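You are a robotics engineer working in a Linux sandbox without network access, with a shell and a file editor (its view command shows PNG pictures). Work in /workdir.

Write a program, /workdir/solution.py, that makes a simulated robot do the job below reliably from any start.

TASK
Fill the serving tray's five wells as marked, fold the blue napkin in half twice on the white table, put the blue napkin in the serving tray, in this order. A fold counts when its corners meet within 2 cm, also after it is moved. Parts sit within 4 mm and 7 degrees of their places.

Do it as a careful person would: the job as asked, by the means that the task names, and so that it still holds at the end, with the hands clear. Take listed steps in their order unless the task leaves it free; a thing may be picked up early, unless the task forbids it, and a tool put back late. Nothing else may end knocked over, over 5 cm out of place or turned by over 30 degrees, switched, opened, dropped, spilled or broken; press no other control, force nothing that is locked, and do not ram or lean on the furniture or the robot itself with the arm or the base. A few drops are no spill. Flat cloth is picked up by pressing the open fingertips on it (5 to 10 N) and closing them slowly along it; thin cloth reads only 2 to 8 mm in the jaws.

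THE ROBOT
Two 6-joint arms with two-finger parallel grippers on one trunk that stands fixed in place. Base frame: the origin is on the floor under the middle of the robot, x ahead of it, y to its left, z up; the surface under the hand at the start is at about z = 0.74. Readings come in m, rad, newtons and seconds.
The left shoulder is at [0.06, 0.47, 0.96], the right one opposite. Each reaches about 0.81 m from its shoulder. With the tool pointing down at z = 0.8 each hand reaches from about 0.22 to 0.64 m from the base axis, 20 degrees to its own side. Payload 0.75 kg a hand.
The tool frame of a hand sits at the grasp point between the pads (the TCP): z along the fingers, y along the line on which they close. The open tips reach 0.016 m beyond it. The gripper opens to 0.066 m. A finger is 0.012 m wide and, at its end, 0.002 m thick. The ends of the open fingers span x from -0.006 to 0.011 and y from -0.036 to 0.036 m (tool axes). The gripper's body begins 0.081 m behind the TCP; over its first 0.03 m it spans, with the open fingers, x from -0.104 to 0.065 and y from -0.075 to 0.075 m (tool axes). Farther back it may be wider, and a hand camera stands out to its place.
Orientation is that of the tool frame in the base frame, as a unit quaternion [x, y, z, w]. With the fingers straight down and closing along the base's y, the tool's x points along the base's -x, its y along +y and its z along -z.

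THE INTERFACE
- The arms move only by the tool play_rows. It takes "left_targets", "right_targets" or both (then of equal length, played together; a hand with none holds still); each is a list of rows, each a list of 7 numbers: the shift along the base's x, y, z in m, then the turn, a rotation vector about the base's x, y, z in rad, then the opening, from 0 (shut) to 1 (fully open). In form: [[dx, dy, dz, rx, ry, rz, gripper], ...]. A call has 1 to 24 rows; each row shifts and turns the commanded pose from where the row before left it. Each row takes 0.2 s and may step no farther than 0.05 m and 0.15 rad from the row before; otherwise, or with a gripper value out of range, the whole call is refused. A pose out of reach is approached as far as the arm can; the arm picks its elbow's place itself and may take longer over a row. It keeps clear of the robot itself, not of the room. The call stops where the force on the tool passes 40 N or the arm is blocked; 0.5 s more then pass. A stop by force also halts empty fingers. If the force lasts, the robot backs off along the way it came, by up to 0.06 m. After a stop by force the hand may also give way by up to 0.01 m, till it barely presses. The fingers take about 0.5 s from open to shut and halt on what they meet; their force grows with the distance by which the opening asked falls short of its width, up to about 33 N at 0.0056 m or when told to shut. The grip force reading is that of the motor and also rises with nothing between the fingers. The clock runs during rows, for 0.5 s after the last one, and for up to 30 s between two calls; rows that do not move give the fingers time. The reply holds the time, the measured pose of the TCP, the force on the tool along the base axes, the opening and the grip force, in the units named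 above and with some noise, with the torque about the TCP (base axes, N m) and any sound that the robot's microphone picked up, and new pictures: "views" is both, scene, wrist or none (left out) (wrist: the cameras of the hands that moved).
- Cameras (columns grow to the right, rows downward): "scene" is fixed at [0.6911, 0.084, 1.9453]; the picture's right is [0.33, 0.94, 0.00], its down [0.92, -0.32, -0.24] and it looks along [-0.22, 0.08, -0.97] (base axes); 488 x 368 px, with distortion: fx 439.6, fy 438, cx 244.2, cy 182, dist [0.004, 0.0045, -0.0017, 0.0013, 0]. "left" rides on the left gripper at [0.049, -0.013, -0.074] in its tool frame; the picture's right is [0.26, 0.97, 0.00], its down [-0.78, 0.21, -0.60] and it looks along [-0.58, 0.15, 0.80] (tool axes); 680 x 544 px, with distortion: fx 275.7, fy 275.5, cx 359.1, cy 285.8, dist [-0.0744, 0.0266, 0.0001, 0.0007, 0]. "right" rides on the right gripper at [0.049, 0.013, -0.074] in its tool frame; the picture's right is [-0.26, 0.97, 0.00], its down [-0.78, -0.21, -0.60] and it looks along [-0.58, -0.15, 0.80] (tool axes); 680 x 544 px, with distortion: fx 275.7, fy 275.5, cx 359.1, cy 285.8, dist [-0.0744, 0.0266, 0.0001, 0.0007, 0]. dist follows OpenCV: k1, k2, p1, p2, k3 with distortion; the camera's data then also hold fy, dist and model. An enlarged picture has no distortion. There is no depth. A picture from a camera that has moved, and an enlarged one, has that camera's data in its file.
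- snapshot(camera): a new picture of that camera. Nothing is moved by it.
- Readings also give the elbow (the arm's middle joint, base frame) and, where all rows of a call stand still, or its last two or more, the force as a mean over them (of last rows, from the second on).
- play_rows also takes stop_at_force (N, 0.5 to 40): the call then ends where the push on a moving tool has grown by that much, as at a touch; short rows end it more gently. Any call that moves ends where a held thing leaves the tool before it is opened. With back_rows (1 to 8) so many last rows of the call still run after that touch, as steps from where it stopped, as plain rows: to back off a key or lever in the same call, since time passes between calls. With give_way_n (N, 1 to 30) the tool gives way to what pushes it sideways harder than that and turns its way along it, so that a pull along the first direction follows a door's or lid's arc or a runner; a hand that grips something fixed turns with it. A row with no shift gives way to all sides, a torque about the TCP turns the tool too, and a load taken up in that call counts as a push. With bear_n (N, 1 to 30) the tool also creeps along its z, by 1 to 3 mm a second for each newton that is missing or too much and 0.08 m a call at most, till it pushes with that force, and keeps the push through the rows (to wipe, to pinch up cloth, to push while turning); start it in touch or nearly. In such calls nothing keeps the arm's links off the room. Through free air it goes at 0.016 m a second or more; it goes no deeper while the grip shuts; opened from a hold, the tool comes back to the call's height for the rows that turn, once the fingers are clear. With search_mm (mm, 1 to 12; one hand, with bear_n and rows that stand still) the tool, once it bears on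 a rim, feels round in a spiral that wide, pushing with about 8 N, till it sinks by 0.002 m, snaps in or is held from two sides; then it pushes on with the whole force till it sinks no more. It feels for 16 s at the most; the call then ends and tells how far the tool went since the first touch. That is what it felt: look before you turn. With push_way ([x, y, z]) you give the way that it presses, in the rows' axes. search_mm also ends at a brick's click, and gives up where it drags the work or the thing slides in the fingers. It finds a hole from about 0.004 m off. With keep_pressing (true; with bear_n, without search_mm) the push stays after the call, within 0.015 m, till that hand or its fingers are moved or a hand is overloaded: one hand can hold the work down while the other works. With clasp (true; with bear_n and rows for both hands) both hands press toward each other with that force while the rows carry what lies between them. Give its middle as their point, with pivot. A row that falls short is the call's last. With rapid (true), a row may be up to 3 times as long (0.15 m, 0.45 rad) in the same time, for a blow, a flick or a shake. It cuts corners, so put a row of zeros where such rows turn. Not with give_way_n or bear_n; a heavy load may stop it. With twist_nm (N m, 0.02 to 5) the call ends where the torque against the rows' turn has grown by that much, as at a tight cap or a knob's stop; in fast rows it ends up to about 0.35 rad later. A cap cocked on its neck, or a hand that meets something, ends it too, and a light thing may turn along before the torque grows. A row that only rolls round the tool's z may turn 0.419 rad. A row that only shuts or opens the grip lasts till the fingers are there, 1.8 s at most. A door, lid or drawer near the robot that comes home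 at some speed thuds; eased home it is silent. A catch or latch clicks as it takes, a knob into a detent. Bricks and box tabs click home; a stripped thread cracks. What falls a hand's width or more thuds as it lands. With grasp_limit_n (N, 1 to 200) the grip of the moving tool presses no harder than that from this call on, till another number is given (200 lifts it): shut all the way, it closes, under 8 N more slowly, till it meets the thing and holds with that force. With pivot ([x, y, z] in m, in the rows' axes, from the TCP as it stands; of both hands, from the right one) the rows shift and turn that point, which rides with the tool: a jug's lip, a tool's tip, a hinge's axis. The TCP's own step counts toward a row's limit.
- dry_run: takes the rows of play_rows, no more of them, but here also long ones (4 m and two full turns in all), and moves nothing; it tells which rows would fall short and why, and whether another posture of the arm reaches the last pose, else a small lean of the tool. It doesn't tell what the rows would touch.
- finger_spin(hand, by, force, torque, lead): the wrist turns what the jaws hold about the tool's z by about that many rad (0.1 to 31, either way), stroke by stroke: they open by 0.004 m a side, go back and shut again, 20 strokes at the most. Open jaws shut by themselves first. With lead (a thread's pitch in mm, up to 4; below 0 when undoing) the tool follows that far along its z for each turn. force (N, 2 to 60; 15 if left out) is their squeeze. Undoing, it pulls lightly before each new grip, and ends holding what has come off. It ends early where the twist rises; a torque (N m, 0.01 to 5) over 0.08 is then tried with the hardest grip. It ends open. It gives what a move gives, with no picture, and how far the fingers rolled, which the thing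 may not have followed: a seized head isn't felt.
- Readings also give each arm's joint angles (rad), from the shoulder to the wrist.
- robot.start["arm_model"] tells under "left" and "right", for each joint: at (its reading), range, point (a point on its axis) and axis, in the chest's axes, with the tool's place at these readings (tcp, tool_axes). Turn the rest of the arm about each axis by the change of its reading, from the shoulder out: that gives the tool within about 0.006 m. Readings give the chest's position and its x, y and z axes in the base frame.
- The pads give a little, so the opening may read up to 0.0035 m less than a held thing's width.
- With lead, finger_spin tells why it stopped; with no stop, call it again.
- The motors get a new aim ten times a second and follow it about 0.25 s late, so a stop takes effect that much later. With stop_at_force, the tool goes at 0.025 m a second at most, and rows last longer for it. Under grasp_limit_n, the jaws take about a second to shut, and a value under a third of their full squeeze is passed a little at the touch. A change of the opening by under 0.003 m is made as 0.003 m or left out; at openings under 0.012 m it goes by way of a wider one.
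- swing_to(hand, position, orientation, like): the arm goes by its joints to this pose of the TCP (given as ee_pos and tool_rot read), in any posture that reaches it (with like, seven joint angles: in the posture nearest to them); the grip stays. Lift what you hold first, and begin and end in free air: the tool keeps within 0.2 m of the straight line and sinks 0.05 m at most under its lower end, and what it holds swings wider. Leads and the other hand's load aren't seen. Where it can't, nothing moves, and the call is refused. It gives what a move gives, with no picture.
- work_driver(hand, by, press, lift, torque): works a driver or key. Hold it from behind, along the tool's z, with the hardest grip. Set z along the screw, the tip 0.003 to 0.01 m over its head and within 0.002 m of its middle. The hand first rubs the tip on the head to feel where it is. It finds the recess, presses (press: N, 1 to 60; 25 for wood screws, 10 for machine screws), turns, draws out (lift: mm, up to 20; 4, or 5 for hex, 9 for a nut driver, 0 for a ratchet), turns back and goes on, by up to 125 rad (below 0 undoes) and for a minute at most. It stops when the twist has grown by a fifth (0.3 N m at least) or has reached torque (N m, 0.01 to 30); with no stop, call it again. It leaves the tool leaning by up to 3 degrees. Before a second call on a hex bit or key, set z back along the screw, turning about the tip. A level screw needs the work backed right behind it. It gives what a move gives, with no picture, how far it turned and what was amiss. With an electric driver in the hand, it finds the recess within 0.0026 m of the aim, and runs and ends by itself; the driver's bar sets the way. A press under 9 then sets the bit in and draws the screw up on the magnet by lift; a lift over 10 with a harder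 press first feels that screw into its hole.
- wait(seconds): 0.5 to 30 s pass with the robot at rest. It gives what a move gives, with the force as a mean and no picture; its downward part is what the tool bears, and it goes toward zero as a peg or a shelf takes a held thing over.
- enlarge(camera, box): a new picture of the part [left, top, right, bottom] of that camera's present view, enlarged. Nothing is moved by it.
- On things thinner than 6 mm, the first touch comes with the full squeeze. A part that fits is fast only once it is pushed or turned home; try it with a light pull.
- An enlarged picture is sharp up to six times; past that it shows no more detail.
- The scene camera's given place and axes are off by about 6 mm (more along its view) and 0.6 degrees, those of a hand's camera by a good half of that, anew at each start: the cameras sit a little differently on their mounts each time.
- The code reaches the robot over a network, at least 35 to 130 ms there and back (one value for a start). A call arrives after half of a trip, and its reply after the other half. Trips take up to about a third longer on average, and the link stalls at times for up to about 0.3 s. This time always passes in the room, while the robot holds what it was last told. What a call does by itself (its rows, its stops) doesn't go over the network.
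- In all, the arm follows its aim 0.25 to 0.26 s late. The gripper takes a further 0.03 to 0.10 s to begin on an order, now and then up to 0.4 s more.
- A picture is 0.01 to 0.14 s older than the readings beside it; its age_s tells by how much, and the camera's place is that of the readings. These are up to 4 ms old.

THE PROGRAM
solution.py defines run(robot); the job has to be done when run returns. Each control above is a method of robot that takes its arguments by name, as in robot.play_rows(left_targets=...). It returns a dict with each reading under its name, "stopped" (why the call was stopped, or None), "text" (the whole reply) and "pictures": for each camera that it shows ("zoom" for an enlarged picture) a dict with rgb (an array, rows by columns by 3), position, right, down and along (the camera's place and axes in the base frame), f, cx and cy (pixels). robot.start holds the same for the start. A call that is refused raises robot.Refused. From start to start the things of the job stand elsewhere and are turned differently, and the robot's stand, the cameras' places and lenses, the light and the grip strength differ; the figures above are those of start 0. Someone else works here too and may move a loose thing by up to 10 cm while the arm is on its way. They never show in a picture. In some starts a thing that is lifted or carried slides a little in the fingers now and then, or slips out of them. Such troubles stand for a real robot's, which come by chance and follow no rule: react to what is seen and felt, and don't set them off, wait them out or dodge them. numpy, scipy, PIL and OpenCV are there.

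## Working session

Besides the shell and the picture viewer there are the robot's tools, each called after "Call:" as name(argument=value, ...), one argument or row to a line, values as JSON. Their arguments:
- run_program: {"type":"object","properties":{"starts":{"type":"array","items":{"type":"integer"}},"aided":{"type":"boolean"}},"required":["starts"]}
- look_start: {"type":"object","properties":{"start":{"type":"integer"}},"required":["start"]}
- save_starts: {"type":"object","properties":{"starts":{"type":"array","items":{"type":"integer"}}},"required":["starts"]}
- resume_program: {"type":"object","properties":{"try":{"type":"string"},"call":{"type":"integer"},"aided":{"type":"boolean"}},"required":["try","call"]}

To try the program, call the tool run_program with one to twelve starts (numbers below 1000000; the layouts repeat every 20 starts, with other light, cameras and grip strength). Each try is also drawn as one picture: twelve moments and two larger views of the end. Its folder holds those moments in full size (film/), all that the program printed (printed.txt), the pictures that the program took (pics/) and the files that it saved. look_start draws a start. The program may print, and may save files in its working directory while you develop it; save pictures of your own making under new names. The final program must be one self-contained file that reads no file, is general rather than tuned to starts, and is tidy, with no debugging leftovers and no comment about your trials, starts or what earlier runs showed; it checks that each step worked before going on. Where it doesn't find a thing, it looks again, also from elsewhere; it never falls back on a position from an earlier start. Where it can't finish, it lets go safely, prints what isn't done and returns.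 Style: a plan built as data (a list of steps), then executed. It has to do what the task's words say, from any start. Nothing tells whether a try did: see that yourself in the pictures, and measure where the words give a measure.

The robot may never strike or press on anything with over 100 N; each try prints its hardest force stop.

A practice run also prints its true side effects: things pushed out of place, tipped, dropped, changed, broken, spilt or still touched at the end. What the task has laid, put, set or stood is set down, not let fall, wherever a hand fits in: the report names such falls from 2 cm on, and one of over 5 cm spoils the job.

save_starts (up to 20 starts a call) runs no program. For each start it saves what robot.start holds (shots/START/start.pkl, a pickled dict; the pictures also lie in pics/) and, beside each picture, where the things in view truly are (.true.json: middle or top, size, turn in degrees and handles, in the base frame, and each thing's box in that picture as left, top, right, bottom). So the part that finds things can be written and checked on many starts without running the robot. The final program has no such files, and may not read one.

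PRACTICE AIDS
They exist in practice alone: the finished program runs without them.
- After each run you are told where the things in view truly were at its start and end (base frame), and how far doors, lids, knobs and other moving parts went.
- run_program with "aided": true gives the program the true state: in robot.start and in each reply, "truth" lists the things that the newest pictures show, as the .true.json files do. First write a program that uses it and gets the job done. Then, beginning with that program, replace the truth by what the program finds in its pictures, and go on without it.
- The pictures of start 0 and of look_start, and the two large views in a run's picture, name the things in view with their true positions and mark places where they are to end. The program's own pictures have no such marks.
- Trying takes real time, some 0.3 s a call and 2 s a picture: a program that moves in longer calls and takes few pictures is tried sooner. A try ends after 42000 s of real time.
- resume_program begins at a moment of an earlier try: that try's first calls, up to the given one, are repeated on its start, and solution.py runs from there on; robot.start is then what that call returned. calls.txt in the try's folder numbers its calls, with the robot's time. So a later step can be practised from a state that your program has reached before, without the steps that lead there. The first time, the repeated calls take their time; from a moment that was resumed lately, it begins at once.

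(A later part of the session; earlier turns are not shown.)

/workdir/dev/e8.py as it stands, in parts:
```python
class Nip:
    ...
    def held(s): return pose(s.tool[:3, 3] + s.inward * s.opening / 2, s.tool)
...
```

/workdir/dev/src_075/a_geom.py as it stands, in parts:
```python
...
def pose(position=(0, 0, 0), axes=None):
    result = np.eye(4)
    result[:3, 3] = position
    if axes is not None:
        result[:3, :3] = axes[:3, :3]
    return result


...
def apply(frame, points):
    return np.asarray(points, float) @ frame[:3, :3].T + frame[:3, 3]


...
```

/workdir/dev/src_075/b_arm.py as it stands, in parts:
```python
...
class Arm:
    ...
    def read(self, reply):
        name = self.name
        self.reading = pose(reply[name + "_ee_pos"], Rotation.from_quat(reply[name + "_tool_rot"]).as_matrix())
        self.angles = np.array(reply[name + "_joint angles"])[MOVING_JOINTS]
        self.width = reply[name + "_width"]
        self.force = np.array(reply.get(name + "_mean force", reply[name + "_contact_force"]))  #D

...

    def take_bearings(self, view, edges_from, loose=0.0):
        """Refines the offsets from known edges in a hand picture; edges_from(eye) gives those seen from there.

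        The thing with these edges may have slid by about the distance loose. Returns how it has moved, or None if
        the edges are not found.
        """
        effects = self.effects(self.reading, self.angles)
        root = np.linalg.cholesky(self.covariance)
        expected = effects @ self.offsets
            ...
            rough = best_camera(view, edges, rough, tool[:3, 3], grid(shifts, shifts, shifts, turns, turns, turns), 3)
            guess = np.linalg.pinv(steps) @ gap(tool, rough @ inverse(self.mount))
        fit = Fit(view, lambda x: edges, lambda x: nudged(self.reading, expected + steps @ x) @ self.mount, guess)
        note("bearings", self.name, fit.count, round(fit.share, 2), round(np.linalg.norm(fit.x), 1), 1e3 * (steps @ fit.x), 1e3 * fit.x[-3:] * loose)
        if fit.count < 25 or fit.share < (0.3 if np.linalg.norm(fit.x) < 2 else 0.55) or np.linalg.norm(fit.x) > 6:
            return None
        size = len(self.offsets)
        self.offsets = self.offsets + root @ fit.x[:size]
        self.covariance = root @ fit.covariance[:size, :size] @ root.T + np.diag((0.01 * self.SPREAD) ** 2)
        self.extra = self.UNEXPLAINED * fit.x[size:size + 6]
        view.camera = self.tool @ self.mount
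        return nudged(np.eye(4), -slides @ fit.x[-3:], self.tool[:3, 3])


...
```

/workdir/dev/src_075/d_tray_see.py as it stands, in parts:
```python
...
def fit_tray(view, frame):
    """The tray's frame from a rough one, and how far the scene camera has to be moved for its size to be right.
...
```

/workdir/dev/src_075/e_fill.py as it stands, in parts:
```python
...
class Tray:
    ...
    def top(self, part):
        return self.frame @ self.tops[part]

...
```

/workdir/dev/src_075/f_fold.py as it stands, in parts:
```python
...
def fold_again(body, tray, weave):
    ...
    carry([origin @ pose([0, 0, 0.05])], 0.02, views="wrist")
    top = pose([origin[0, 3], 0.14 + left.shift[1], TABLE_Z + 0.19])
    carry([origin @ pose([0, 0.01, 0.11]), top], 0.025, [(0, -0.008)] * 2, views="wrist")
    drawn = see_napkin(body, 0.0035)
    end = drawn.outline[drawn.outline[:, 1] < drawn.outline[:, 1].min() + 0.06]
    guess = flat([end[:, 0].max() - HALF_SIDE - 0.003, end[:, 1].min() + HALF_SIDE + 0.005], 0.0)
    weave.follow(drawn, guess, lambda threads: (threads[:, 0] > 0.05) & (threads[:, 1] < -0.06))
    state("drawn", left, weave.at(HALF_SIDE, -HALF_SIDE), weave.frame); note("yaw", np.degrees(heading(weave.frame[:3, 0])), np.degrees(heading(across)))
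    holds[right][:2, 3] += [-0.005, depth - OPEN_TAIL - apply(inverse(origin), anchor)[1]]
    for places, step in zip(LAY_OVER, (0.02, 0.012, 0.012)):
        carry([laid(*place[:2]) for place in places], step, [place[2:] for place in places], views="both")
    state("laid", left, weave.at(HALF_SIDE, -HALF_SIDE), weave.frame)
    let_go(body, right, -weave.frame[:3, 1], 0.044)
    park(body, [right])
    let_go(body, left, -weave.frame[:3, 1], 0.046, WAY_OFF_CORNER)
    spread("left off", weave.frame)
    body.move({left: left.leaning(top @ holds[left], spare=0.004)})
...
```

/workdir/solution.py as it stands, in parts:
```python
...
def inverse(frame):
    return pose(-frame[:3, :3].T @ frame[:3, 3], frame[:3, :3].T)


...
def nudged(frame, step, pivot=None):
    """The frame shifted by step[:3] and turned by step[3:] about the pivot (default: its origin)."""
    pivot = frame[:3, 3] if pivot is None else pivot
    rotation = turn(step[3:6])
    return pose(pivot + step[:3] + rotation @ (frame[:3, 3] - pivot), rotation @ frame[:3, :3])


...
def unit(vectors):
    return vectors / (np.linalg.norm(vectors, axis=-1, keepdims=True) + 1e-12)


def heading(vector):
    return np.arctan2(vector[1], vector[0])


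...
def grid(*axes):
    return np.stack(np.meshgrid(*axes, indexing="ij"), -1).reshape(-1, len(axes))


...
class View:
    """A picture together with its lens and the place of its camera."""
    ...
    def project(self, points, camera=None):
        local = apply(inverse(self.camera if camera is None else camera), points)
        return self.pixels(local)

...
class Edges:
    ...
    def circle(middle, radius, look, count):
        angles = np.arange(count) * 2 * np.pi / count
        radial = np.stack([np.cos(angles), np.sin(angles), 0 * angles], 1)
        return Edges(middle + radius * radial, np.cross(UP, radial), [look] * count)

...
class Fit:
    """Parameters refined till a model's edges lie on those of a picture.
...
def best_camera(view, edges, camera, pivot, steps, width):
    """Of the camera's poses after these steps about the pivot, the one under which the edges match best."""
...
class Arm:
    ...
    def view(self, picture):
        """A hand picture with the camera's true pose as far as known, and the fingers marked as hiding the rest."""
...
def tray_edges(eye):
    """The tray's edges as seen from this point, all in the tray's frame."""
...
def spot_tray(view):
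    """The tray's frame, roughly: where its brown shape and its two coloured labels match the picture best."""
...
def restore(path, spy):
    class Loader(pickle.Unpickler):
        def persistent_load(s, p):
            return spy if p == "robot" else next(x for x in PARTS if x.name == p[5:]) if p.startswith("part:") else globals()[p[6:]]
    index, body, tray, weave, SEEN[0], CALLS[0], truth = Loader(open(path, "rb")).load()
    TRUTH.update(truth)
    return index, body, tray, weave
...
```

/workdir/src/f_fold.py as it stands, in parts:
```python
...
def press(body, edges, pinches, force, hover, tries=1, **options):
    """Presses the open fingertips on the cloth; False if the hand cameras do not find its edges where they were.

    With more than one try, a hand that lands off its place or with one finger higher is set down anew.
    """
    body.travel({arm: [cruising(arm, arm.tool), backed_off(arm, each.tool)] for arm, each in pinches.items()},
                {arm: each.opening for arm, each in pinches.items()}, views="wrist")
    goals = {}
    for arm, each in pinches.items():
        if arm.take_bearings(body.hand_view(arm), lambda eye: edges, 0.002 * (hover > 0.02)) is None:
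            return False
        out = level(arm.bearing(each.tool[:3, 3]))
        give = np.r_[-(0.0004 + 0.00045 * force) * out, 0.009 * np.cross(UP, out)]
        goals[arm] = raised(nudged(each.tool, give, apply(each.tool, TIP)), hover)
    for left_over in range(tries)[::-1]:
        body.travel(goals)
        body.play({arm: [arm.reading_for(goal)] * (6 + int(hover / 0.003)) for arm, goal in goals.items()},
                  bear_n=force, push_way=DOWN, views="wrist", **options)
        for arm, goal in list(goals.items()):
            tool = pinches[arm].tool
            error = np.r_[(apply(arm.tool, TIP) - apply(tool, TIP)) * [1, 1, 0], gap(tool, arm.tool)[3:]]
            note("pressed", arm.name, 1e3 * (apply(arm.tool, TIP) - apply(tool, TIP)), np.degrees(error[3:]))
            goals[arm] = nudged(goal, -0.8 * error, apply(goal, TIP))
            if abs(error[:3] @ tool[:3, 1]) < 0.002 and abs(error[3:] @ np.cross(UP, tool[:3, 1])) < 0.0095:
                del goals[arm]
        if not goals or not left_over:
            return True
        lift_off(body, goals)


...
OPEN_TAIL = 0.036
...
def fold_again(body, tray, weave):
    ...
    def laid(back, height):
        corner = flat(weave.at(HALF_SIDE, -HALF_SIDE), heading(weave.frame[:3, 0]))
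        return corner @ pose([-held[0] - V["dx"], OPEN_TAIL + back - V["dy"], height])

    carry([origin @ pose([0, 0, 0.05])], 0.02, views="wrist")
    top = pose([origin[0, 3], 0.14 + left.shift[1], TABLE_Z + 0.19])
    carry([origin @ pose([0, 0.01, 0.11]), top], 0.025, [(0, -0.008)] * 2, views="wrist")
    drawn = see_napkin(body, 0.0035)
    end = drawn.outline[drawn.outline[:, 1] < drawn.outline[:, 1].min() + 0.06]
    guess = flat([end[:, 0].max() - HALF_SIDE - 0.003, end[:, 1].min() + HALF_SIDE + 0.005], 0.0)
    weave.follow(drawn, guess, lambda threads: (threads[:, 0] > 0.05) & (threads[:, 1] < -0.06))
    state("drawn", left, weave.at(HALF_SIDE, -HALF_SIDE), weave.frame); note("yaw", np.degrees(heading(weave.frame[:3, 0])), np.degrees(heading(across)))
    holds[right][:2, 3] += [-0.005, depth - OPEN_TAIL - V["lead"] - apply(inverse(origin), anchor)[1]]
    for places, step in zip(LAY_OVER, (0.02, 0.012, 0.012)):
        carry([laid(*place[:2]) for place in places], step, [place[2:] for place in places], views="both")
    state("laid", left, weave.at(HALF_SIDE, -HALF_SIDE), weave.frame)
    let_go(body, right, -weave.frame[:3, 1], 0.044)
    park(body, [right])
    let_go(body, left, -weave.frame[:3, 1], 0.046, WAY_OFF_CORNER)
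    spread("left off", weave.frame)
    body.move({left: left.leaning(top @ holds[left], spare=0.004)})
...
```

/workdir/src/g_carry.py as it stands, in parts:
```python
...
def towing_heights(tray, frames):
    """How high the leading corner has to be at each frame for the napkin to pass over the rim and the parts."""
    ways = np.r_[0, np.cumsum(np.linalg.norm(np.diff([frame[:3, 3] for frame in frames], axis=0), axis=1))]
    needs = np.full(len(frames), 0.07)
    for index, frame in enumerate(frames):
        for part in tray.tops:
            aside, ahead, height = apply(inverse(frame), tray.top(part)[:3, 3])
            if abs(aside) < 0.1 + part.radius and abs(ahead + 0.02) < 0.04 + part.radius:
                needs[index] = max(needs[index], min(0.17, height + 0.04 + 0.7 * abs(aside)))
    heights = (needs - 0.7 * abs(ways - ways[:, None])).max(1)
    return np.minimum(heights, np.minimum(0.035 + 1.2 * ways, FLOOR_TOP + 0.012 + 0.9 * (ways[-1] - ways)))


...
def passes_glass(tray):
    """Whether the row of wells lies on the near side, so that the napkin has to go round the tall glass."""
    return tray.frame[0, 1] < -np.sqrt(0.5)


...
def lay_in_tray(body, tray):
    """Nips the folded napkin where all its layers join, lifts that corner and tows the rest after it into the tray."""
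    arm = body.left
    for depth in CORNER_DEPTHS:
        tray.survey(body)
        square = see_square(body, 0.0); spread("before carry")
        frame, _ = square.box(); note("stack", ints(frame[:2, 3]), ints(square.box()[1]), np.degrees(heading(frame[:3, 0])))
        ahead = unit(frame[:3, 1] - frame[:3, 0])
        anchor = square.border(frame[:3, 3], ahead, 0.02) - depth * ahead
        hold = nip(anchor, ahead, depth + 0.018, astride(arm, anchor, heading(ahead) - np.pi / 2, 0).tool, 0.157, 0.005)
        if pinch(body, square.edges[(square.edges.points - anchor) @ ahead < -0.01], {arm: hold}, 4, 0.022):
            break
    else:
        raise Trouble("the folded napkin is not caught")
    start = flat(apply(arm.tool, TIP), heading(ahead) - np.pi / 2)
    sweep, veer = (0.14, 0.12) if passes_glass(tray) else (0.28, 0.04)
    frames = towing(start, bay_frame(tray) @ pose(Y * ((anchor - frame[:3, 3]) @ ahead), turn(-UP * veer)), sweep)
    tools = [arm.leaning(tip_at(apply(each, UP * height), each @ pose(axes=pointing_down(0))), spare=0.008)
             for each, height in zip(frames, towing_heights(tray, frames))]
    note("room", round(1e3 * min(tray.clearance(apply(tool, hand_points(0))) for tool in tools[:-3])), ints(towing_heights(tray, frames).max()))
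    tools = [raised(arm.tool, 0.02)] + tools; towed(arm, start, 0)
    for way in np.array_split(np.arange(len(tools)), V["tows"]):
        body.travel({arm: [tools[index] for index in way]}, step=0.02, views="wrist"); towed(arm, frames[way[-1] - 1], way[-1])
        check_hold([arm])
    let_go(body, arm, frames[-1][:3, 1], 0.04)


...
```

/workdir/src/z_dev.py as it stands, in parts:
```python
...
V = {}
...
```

```bash
cd /workdir && sed -n 1,150p src/e_fill.py; grep -n "tray fit" src/*.py; grep "tray fit" runs/083_start354/log.txt
```

```text
# ---------------------------------------------------------------- filling the wells

DOWN = [0, 0, -1]
YAWS = np.radians(np.arange(0, 360, 12))
PAD = np.array([0.0025, 0.0, 0.0])
CRUISE_Z = TABLE_Z + 0.138
WELL_AIMS = ((0, 0), (0.001, -0.001), (0, 0), (-0.001, 0.001))
PARKS = {"left": ([0.24, 0.56, 1.0], [0.12, 0.70, 1.0]), "right": ([0.24, -0.50, 1.0], [0.12, -0.66, 1.0])}
FURNITURE = np.array([[[-0.3, -0.7, 0.0], [0.19, 0.7, 0.84]], [[0.0, -1.0, 0.0], [1.2, 1.0, TABLE_Z]]])
HAND_BOXES = np.array([[[-0.026, -0.076, -0.098], [0.026, 0.076, -0.068]],
                       [[-0.106, -0.023, -0.135], [-0.03, 0.023, -0.092]],
                       [[0.02, -0.03, -0.088], [0.066, 0.03, -0.062]],
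                       [[-0.03, -0.03, -0.23], [0.03, 0.03, -0.098]]])
HAND_POINTS = np.concatenate([grid(*np.linspace(low, high, 5).T) for low, high in HAND_BOXES])


class Cramped(Trouble):
    """There is no room for the hand at a part."""


def finger_points(opening):
    """Points on the fingers and in the space that they close on, in the tool's frame."""
    return np.array([(x, share * (opening / 2 + 0.003 + 0.34 * back), TIP[2] - back)
                     for back in np.arange(0, 0.085, 0.007)
                     for x in np.linspace(-0.002 - 0.35 * back, 0.009 + 0.2 * back, 3)
                     for share in np.linspace(-1, 1, 5)])


def hand_points(opening):
    """Points on the hand, in the tool's frame."""
    return np.r_[HAND_POINTS, finger_points(opening)]


def cruising(arm, tool):
    """This pose, raised if need be till the hand clears all that stands on the table."""
    return arm.leaning(raised(tool, max(0.0, CRUISE_Z - tool[2, 3])), spare=0.008)


def parked(arm, place):
    return pose(PARKS[arm.name][place], pointing_down(-0.3 * arm.hand))


def park(body, arms, place=0):
    """Takes the hands out of the scene camera's way."""
    body.travel({arm: [cruising(arm, arm.tool), parked(arm, place)] for arm in arms})


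def unwind(body, arm):
    """If the forearm is rolled far round, raises the hand with its wrist as it is and swings it out of the way."""
    if abs(arm.angles[3]) > 1.4:
        angles, tip = arm.angles_for(arm.aim), apply(arm.aim, TIP)
        body.play({arm: arm.wrist_way(angles, angles[3:], np.linspace(tip, [*tip[:2], CRUISE_Z + 0.04], 6))})
        body.swing(arm, arm.reading_for(parked(arm, 0), 1), 1)


def stand_down(body):
    """Sets down what the hands hold, lets go, and takes them away."""
    holders = {arm: 0.0 for arm in body.arms.values() if arm.opening == 0 and arm.width > THINNEST_HOLD}
    for _ in range(3 if holders else 0):
        body.grip(holders, rows=24, bear_n=2, push_way=DOWN)
    for arm in holders:
        body.grip({arm: min(FULL_OPENING, arm.width + 0.02)}, rows=4)
        body.move({arm: raised(arm.tool, 0.1)}, step=0.02)


class Tray:
    """Where the tray stands and where the top of each part is; the parts' frames are kept in the tray's frame."""

    def __init__(self):
        self.frame, self.tops, self.seated, self.mistakes = np.eye(4), {}, set(), []

    def top(self, part):
        return self.frame @ self.tops[part]

    def seat(self, part):
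        """Where the part's top is when it stands in its well."""
        return self.frame @ pose([part.well_x, WELL_Y, WELL_FLOOR + part.height])

    def is_seated(self, view, part):
        top, match = refine_top(view, part, self.seat(part), np.eye(6)[:2], 0.006)
        note("seated?", part.name, round(match, 2), 1e3 * gap(self.seat(part), top)[:2])
        astray = np.linalg.norm(gap(self.seat(part), top)[:2])
        if part in self.seated:
            return match > FAINT_MATCH and astray < 0.008
        return match + tint_match(view, part, top, np.zeros((1, 6)))[0] > FAIR_MATCH and astray < 0.004

    def put(self, part, top):
        self.tops[part] = inverse(self.frame) @ top

    def survey(self, body):
        """Finds the tray and its parts from above, with the arms parked elsewhere if something is missing."""
        for place in range(2):
            park(body, body.arms.values(), place)
            rough = spot_tray(body.scene_view())
            view = body.scene_view(apply(rough, np.c_[CORNER_SIGNS * (TRAY_HALF + 0.04), np.zeros(4)]))
            found = fit_tray(view, rough)
            if found is None:
                continue
            self.frame, shift = found
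            body.scene_shift += shift
            view.camera[:3, 3] += shift
            tops = {part: self.seat(part) for part in PARTS if self.is_seated(view, part)}
            self.seated = set(tops)
            for part in PARTS:
                top = None if part in tops else spot_part(view, part, self.frame, tops, self.mistakes)
                if top is not None:
                    tops[part] = top
            self.tops = {part: inverse(self.frame) @ top for part, top in tops.items()}
            if len(tops) == len(PARTS):
                break
        if not self.tops:
            raise Trouble("the tray and its parts are not in sight")
        return view

    def edges_from(self, eye):
        return tray_edges(apply(inverse(self.frame), eye)).moved(self.frame)

    def look(self, body, arm, loose=0.001):
        """The hand camera's picture, placed by the tray's edges in it; None if they are not where they should be."""
        view = body.hand_view(arm)
        for part in self.tops:
            ends = [apply(self.top(part), part.radius * ring(12) - UP * depth) for depth in (0, part.height)]
            cv2.fillConvexPoly(view.hidden, cv2.convexHull(view.project(np.concatenate(ends)).astype(np.int32)), 1)
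        for slide in (loose, 0.004):
            moved = arm.take_bearings(view, self.edges_from, slide)
            if moved is not None:
                self.frame = moved @ self.frame
                return body.hand_view(arm)
        return None

    def clearance(self, points, apart=None):
        """How near these points come to the tray and the parts other than apart."""
        local = apply(inverse(self.frame), points)
        distances = [box_distance(local, TRAY_BOXES)]
        for part, top in self.tops.items():
            if part != apart:
                x, y, z = apply(inverse(top), local).T
                beyond = np.c_[np.hypot(x, y) - part.radius, z, -z - part.height]
                distances.append(np.linalg.norm(np.maximum(beyond, 0), axis=1).min())
        return min(distances)


def get_bearings(body, tray):
    """Finds the tray and the parts, learns how the left hand truly lies, and tells the two shakers apart."""
    arm, views = body.left, [tray.survey(body)]
    for turned, aside in ((-0.7, 0.03), (0.7, -0.03), (0.0, 0.06), (-1.4, -0.06)):
        middle = tray.frame[:3, 3] + UP * 0.165
        yaw = arm.bearing(middle) + turned
src/d_tray_see.py:141:    note("tray fit", fit.count, round(fit.share, 2), 1e3 * steps @ fit.x)
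    tray fit 349 0.82 [ 0.6 -0.2 -4.1  0.   0.  -8.3]
    tray fit 278 0.65 [  2.    1.6 -23.2   0.    0.  -16.7]
    tray fit 288 0.68 [ 0.7  0.7 -1.   0.   0.   6.6]
    tray fit 284 0.67 [ 0.7  0.8 -0.1  0.   0.   6.4]
    tray fit 285 0.67 [0.7 0.8 0.1 0.  0.  6.5]
```

```bash
cd /workdir && sed -n 85,146p src/d_tray_see.py; for d in runs/07[67]_* runs/083_*; do echo -n "${d: -3} L$(( ${d: -3} % 20 )): "; grep "tray fit" $d/log.txt | sed 's/[][]//g' | awk '{printf "%s/%s/z%s ", $3,$4,$7}'; echo; done
```

```text
    return tray @ local


def axis_points(part, top):
    """The top, middle and foot of the part."""
    return apply(top, np.outer([0, -0.5, -1], UP * part.height))


def tray_edges(eye):
    """The tray's edges as seen from this point, all in the tray's frame."""
    edges = Edges()
    for part in PARTS:
        edges += Edges.circle([part.well_x, WELL_Y, BLOCK_TOP], part.well_radius, WELL_LOOK, 24)
        corners = np.c_[[part.well_x, LABEL_Y] + CORNER_SIGNS * LABEL_HALF, [BLOCK_TOP] * 4]
        for index, count in enumerate((11, 4, 11, 4)):
            edges += Edges.line(corners[index], corners[(index + 1) % 4], part.label, count)
    x, y = TRAY_HALF
    corners = np.array([[-x, -y], [x, -y], [x, BLOCK_Y], [x, y], [-x, y], [-x, BLOCK_Y]])
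    for start, end in zip(corners, np.roll(corners, -1, 0)):
        facing = np.cross([*(end - start), 0], UP)[:2] @ (eye[:2] - start) > 0
        height = 0 if facing else BLOCK_TOP if min(start[1], end[1]) >= BLOCK_Y else RIM_TOP
        edges += Edges.line([*start, height], [*end, height], SIDE_LOOK, int(np.linalg.norm(end - start) / 0.008))
    return edges


def spot_tray(view):
    """The tray's frame, roughly: where its brown shape and its two coloured labels match the picture best."""
    plan = Map(view, (0.0, -0.6), (1.1, 0.85), TABLE_Z + RIM_TOP, 0.005)
    red, green, blue = np.moveaxis(np.log(plan.shade + 0.03), -1, 0)
    brown = np.clip((red - blue - 0.15) / 0.15, 0, 1) * (green < -0.6) * (red > green)
    yellow = (green - blue > 0.5) & (green > -0.8)
    layers = np.dstack([brown, blue > -0.4, green - red > 0.25, yellow]).astype(np.float32)
    offsets = np.arange(-48, 49) * plan.cell
    options = []
    for yaw in np.radians(np.arange(0, 360, 4)):
        local = (grid(offsets, offsets, [0]) @ turn(UP * yaw)).reshape(len(offsets), len(offsets), 3)[..., :2]
        beyond = (abs(local) - TRAY_HALF).max(-1)
        labels = [(abs(local - [part.well_x, LABEL_Y]) < LABEL_HALF + 0.002).all(-1) for part in (DIP, BUTTER)]
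        shapes = [beyond < 0, (beyond > 0) & (beyond < 0.02), *labels]
        template = np.dstack([shape * weight / shape.sum() for shape, weight in zip(shapes, (3, 1, 0.6, 0.6))])
        _, score, _, cell = cv2.minMaxLoc(cv2.matchTemplate(layers, template.astype(np.float32), cv2.TM_CCORR))
        options.append((score, yaw, plan.place(np.add(cell, 48))[0]))
    _, yaw, middle = max(options, key=lambda option: option[0])
    return flat(middle, yaw)


def fit_tray(view, frame):
    """The tray's frame from a rough one, and how far the scene camera has to be moved for its size to be right.

    None if the tray is not there.
    """
    camera = inverse(frame) @ view.camera
    edges, shifts = tray_edges(camera[:3, 3]), np.arange(-0.018, 0.0181, 0.003)
    rough = best_camera(view, edges, camera, np.zeros(3), grid(shifts, shifts, [0], [0], [0], 4 * shifts), 3)
    steps = np.c_[np.eye(6)[:, [0, 1, 5]] * [0.01, 0.01, 0.05], np.r_[0.015 * unit(rough[:3, 3]), 0, 0, 0]]
    fit = Fit(view, lambda x: edges, lambda x: nudged(rough, steps @ x, np.zeros(3)), np.zeros(4), (5, 3, 3))
    note("tray fit", fit.count, round(fit.share, 2), 1e3 * steps @ fit.x)
    if fit.share < 0.45:
        return None
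    frame = view.camera @ inverse(nudged(rough, steps[:, :3] @ fit.x[:3], np.zeros(3)))
    return frame, frame[:3, :3] @ steps[:3, 3] * fit.x[3]

300 L0: 422/0.99/z6.6 393/0.92/z-0.3 395/0.93/z0.1 395/0.93/z-0. 395/0.93/z0. 394/0.92/z-0.1 394/0.92/z0. 379/0.89/z-0.5 347/0.81/z-0.5 344/0.81/z0.4 
301 L1: 386/0.91/z-18.1 326/0.77/z-0.5 329/0.77/z-0. 327/0.77/z-0. 326/0.77/z-0. 312/0.73/z-0.2 313/0.73/z0.1 
302 L2: 387/0.91/z2.5 387/0.91/z-0. 342/0.8/z-0.3 333/0.78/z-0.1 312/0.73/z-0.4 313/0.73/z-0. 
303 L3: 385/0.9/z15.5 309/0.73/z-1.2 312/0.73/z0. 
305 L5: 386/0.91/z8.4 387/0.91/z0.2 332/0.78/z-1.4 336/0.79/z0.8 338/0.79/z-0.6 336/0.79/z0.4 335/0.79/z0.2 311/0.73/z-0.5 313/0.73/z-0. 
309 L9: 423/0.99/z0.4 385/0.9/z0. 386/0.91/z0. 357/0.84/z-0.2 331/0.78/z-0.4 330/0.77/z0. 
311 L11: 389/0.91/z-0.6 388/0.91/z0. 372/0.87/z-0.2 312/0.73/z-0.1 313/0.73/z0.2 
313 L13: 381/0.89/z-1.6 320/0.75/z-0.1 321/0.75/z-0. 
314 L14: 357/0.84/z-5.4 346/0.81/z0. 316/0.74/z-0.1 317/0.74/z-0.1 303/0.71/z-0.1 306/0.72/z-0.1 
318 L18: 342/0.8/z4.9 340/0.8/z0.1 289/0.68/z-0.9 291/0.68/z0.1 
319 L19: 413/0.97/z-15. 412/0.97/z-0.1 370/0.87/z-0.3 336/0.79/z0.3 341/0.8/z-0.2 
367 L7: 365/0.86/z9.2 300/0.7/z0.1 297/0.7/z-0. 
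320 L0: 424/1.0/z7.6 423/0.99/z0.1 379/0.89/z-0.2 368/0.86/z-0.1 367/0.86/z0. 351/0.82/z-0.1 348/0.82/z0. 
321 L1: 385/0.9/z1.4 307/0.72/z-0.7 311/0.73/z-0. 
323 L3: 385/0.9/z2.6 345/0.81/z-0.2 315/0.74/z-0.4 316/0.74/z-0.1 
324 L4: 388/0.91/z-0.4 320/0.75/z-0.7 318/0.75/z0. 
326 L6: 401/0.94/z12.1 350/0.82/z-0.5 333/0.78/z-0.3 333/0.78/z-0. 
328 L8: 375/0.88/z13.1 319/0.75/z-0.7 304/0.71/z-0.2 296/0.69/z0.3 
330 L10: 385/0.9/z-9.9 361/0.85/z-0. 327/0.77/z-0.4 295/0.69/z-0.6 294/0.69/z-0. 
334 L14: 380/0.89/z10.3 335/0.79/z0.1 315/0.74/z-0.1 317/0.74/z0.1 
335 L15: 381/0.89/z-11.6 317/0.74/z-1.2 319/0.75/z0.5 
337 L17: 374/0.88/z-5.6 358/0.84/z-0. 326/0.77/z-0. 319/0.75/z-0.1 322/0.76/z-0. 
339 L19: 383/0.9/z1.5 315/0.74/z-0.2 312/0.73/z-0. 
387 L7: 374/0.88/z-2.8 322/0.76/z-0.3 319/0.75/z0.2 
340 L0: 374/0.88/z2.3 297/0.7/z-0.5 298/0.7/z-0. 
342 L2: 388/0.91/z-2.3 363/0.85/z-0.2 353/0.83/z-0.2 329/0.77/z-0.2 329/0.77/z-0. 329/0.77/z0. 318/0.75/z-0.3 315/0.74/z0. 
345 L5: 383/0.9/z-11.9 322/0.76/z-0.3 323/0.76/z0. 
349 L9: 374/0.88/z-1.8 358/0.84/z-0.1 320/0.75/z-0.8 308/0.72/z-0.6 307/0.72/z0. 
351 L11: 387/0.91/z-6.4 326/0.77/z-0.5 324/0.76/z0. 
352 L12: 419/0.98/z-1.6 381/0.89/z-0.1 351/0.82/z-0.1 352/0.83/z-0. 
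353 L13: 422/0.99/z12.4 347/0.81/z-1.2 350/0.82/z0.1 
354 L14: 349/0.82/z-4.1 278/0.65/z-23.2 288/0.68/z-1. 284/0.67/z-0.1 285/0.67/z0.1 
356 L16: 421/0.99/z-0.9 361/0.85/z-0.3 327/0.77/z-0.3 326/0.77/z-0. 
357 L17: 378/0.89/z2.7 363/0.85/z-0.1 308/0.72/z-0.6 304/0.71/z-0.1 
358 L18: 374/0.88/z4.1 363/0.85/z-0. 314/0.74/z-0.5 313/0.73/z0.2 
407 L7: 373/0.88/z18. 327/0.77/z0.4 300/0.7/z0.7 299/0.7/z0. 
```

```bash
cd /workdir && cat > dev/t114.py <<'E'
import sys,re,glob,cv2,json,runpy,numpy as np,pickle
m=runpy.run_path('/workdir/solution.py',run_name='solution'); G=m['restore'].__globals__; G.update(m); globals().update({k:v for k,v in m.items() if not k.startswith('__')})
def load(f):
    j=json.load(open(f[:-3]+'json')); j['rgb']=cv2.imread(f)[...,::-1]; return j
d='/workdir/runs/083_start354/'
index,body,tray,weave=restore(d+'ck_138.pkl',None)
def V_(n):
    z=View(load(d+f'pics/{n}.png')); z.camera[:3,3]+=body.scene_shift; return z
rough=spot_tray(V_('168_scene')); view=V_('169_zoom'); print('known',tray.frame[:2,3]*1e3,np.degrees(heading(tray.frame[:3,0])),'rough',rough[:2,3]*1e3,np.degrees(heading(rough[:3,0])))
camera = inverse(rough) @ view.camera
edges, shifts = tray_edges(camera[:3, 3]), np.arange(-0.018, 0.0181, 0.003)
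r = best_camera(view, edges, camera, np.zeros(3), grid(shifts, shifts, [0], [0], [0], 4 * shifts), 3)
ims=[]
for sp,radii in ((0.015,(5,3,3)),(0.0005,(5,3,3)),(0.015,(5,5,3,3,3)),(0.015,(8,5,3,3)),(0.0005,(8,5,3,3))):
    steps = np.c_[np.eye(6)[:, [0, 1, 5]] * [0.01, 0.01, 0.05], np.r_[sp * unit(r[:3, 3]), 0, 0, 0]]
    fit = Fit(view, lambda x: edges, lambda x: nudged(r, steps @ x, np.zeros(3)), np.zeros(4), radii)
    fr = view.camera @ inverse(nudged(r, steps[:, :3] @ fit.x[:3], np.zeros(3)))
    print(sp,radii,fit.count,round(fit.share,2),1e3*steps@fit.x,fr[:2,3]*1e3,np.degrees(heading(fr[:3,0])))
    im=cv2.imread(d+'pics/169_zoom.png')
    for p in view.project(edges.points,nudged(r, steps @ fit.x, np.zeros(3))): cv2.circle(im,tuple(np.int32(p+.5).tolist()),1,(0,0,255),-1)
    ims.append(im)
cv2.imwrite('/workdir/dev/t.png',np.hstack(ims[:2])); print(ims[0].shape)
E
python3 dev/t114.py
```

```text
known [540.3 374.1] -173.51268582299898 rough [540. 370.] -176.00000000000003
0.015 (5, 3, 3) 278 0.65 [  2.    1.6 -23.2   0.    0.  -16.7] [542.6 375.5] -173.67016746163327
0.0005 (5, 3, 3) 298 0.7 [ -2.7   0.   -0.    0.    0.  -18.3] [540. 373.] -173.5777951547491
0.015 (5, 5, 3, 3, 3) 273 0.64 [  2.1   1.6 -23.6   0.    0.  -17.2] [542.6 375.5] -173.64159753103883
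0.015 (8, 5, 3, 3) 275 0.65 [  2.1   1.6 -23.6   0.    0.  -17.2] [542.6 375.5] -173.64116575875383
0.0005 (8, 5, 3, 3) 297 0.7 [ -2.7   0.   -0.    0.    0.  -18.2] [540. 373.] -173.57997797505044
(372, 488, 3)
```

View /workdir/dev/t.png

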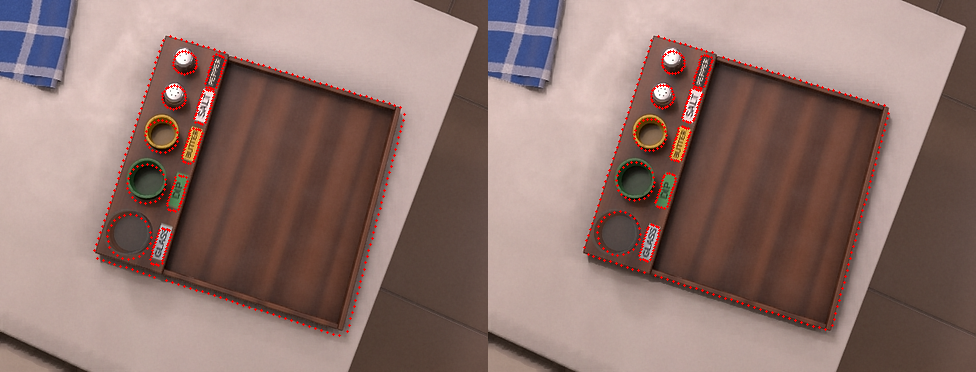

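```bash
cd /workdir && cp -r src dev/src_083 && python3 - <<'E'
import re
def sub(path, a, b):
    t=open(path).read(); assert t.count(a)==1,(path,a,t.count(a)); open(path,'w').write(t.replace(a,b))
sub('src/d_tray_see.py','''def fit_tray(view, frame):
    """The tray's frame from a rough one, and how far the scene camera has to be moved for its size to be right.

    None if the tray is not there.
''','''def fit_tray(view, frame, loose):
    """The tray's frame from a rough one, and how far the scene camera has to be moved for its size to be right.

    The camera's distance is in doubt by about loose. None if the tray is not there.
''')
sub('src/d_tray_see.py','np.r_[0.015 * unit(rough[:3, 3]), 0, 0, 0]]','np.r_[loose * unit(rough[:3, 3]), 0, 0, 0]]')
sub('src/d_tray_see.py','''    fit = Fit(view, lambda x: edges, lambda x: nudged(rough, steps @ x, np.zeros(3)), np.zeros(4), (5, 3, 3))
''','''    fit = max((Fit(view, lambda x: edges, lambda x: nudged(rough, steps @ x, np.zeros(3)), [0, 0, 0, back], (5, 3, 3))
               for back in (0, -1.5, 1.5)), key=lambda fit: fit.count)
''')
sub('src/e_fill.py','found = fit_tray(view, rough)','found = fit_tray(view, rough, 0.0002 if self.tops else 0.015)')
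sub('src/f_fold.py','return corner @ pose([-held[0] - V["dx"], OPEN_TAIL + back - V["dy"], height])','return corner @ pose([0.002 - held[0], OPEN_TAIL + 0.007 + back, height])')
sub('src/f_fold.py','depth - OPEN_TAIL - V["lead"] - apply','depth - OPEN_TAIL - apply')
sub('src/g_carry.py','(0.14, 0.12) if passes_glass(tray) else (0.28, 0.04)','(0.14, 0.06) if passes_glass(tray) else (0.28, 0.0)')
sub('src/g_carry.py','''    for index, frame in enumerate(frames):
        for part in tray.tops:
            aside, ahead, height = apply(inverse(frame), tray.top(part)[:3, 3])
''','''    for index in np.flatnonzero(ways < ways[-1] - 0.1):
        for part in tray.tops:
            aside, ahead, height = apply(inverse(frames[index]), tray.top(part)[:3, 3])
''')
sub('src/g_carry.py','V["tows"]','6')
E
dev/build.sh dev/e22.py; cat >> dev/t114.py <<'E'
for loose in (0.015,0.0002): print(fit_tray(view,rough,loose)[1]*1e3)
E
python3 dev/t114.py | tail -4; sed -n '/^def fill_well/,$p' src/e_fill.py | head -80; grep -n "tops" src/e_fill.py | head -40
```

```text
built
    tray fit 301 0.71 [ -2.7   0.1  -0.6   0.    0.  -18.2]
[-0.   0.  -0.6]
    tray fit 298 0.7 [ -2.8   0.   -0.    0.    0.  -18.3]
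[-0.  0. -0.]
def fill_well(body, tray, part, waiting=()):
    """Brings the part into its well; if it is not where it was seen, slides or is lost, it is sought again."""
    tried = []
    for attempt in range(16):
        if attempt:
            get_bearings(body, tray)
        try:
            if part in tray.tops and lies(tray.top(part)):
                print(f"The {part.name} has fallen over.")
                stand_up(body, tray, part, tried)
            elif part in tray.tops and part not in tray.seated:
                move_to_well(body, tray, part, tried)
        except Cramped:
            make_room(body, tray, part, waiting)
        except Trouble as trouble:
            print(f"Trying again: {trouble}.")
            note("NOT SEATED", trouble)
            stand_down(body)
            unwind(body, body.left)
        if part in tray.seated:
            return
    raise Trouble(f"the {part.name} is not in its well")
72:        self.frame, self.tops, self.seated, self.mistakes = np.eye(4), {}, set(), []
75:        return self.frame @ self.tops[part]
90:        self.tops[part] = inverse(self.frame) @ top
98:            found = fit_tray(view, rough, 0.0002 if self.tops else 0.015)
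104:            tops = {part: self.seat(part) for part in PARTS if self.is_seated(view, part)}
105:            self.seated = set(tops)
107:                top = None if part in tops else spot_part(view, part, self.frame, tops, self.mistakes)
109:                    tops[part] = top
110:            self.tops = {part: inverse(self.frame) @ top for part, top in tops.items()}
111:            if len(tops) == len(PARTS):
113:        if not self.tops:
123:        for part in self.tops:
137:        for part, top in self.tops.items():
159:    loose = [part for part in (PEPPER, SALT) if part in tray.tops and part not in tray.seated]
163:        tray.tops[PEPPER], tray.tops[SALT] = [tray.tops[loose[index]] for _, index in lights]
165:        tray.tops[SALT if lights[0][0] > 0.24 else PEPPER] = tray.tops.pop(loose[0])
241:                tray.mistakes.append(tray.tops[part])
359:    others = [tray.top(other)[:3, 3] for other in tray.tops if other != part]
455:            tray.mistakes.append(tray.tops[part])
520:    others = set(tray.tops) - tray.seated - {part, *waiting}
538:            if part in tray.tops and lies(tray.top(part)):
541:            elif part in tray.tops and part not in tray.seated:
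```

```bash
cd /workdir && python3 - <<'E'
def sub(path, a, b):
    t=open(path).read(); assert t.count(a)==1,(path,a,t.count(a)); open(path,'w').write(t.replace(a,b))
sub('src/f_fold.py','''0.002 * (hover > 0.02)) is None:
            return False
''','''0.002 * (hover > 0.02)) is None:
            arm.widen_doubt(0.25)
            return False
''')
sub('src/b_arm.py','''    def take_bearings(self, view''','''    def widen_doubt(self, share):
        """Trusts the offsets less, so that the next picture is searched more widely and counts for more."""
        self.covariance = self.covariance + np.diag((share * self.SPREAD) ** 2)

    def take_bearings(self, view''')
sub('src/b_arm.py','''        self.covariance = root @ fit.covariance[:size, :size] @ root.T + np.diag((0.01 * self.SPREAD) ** 2)
''','''        self.covariance = root @ fit.covariance[:size, :size] @ root.T
        self.widen_doubt(0.01)
''')
E
echo '{}' > dev/V.json; grep -n 'V\[\|V\.' src/[a-y]*.py; dev/build.sh dev/e22.py
```

```text
src/b_arm.py:374:            if start[4] < -0.6 and V.pop("stages", 0): raise self.robot.Refused("test")  #D
built
```

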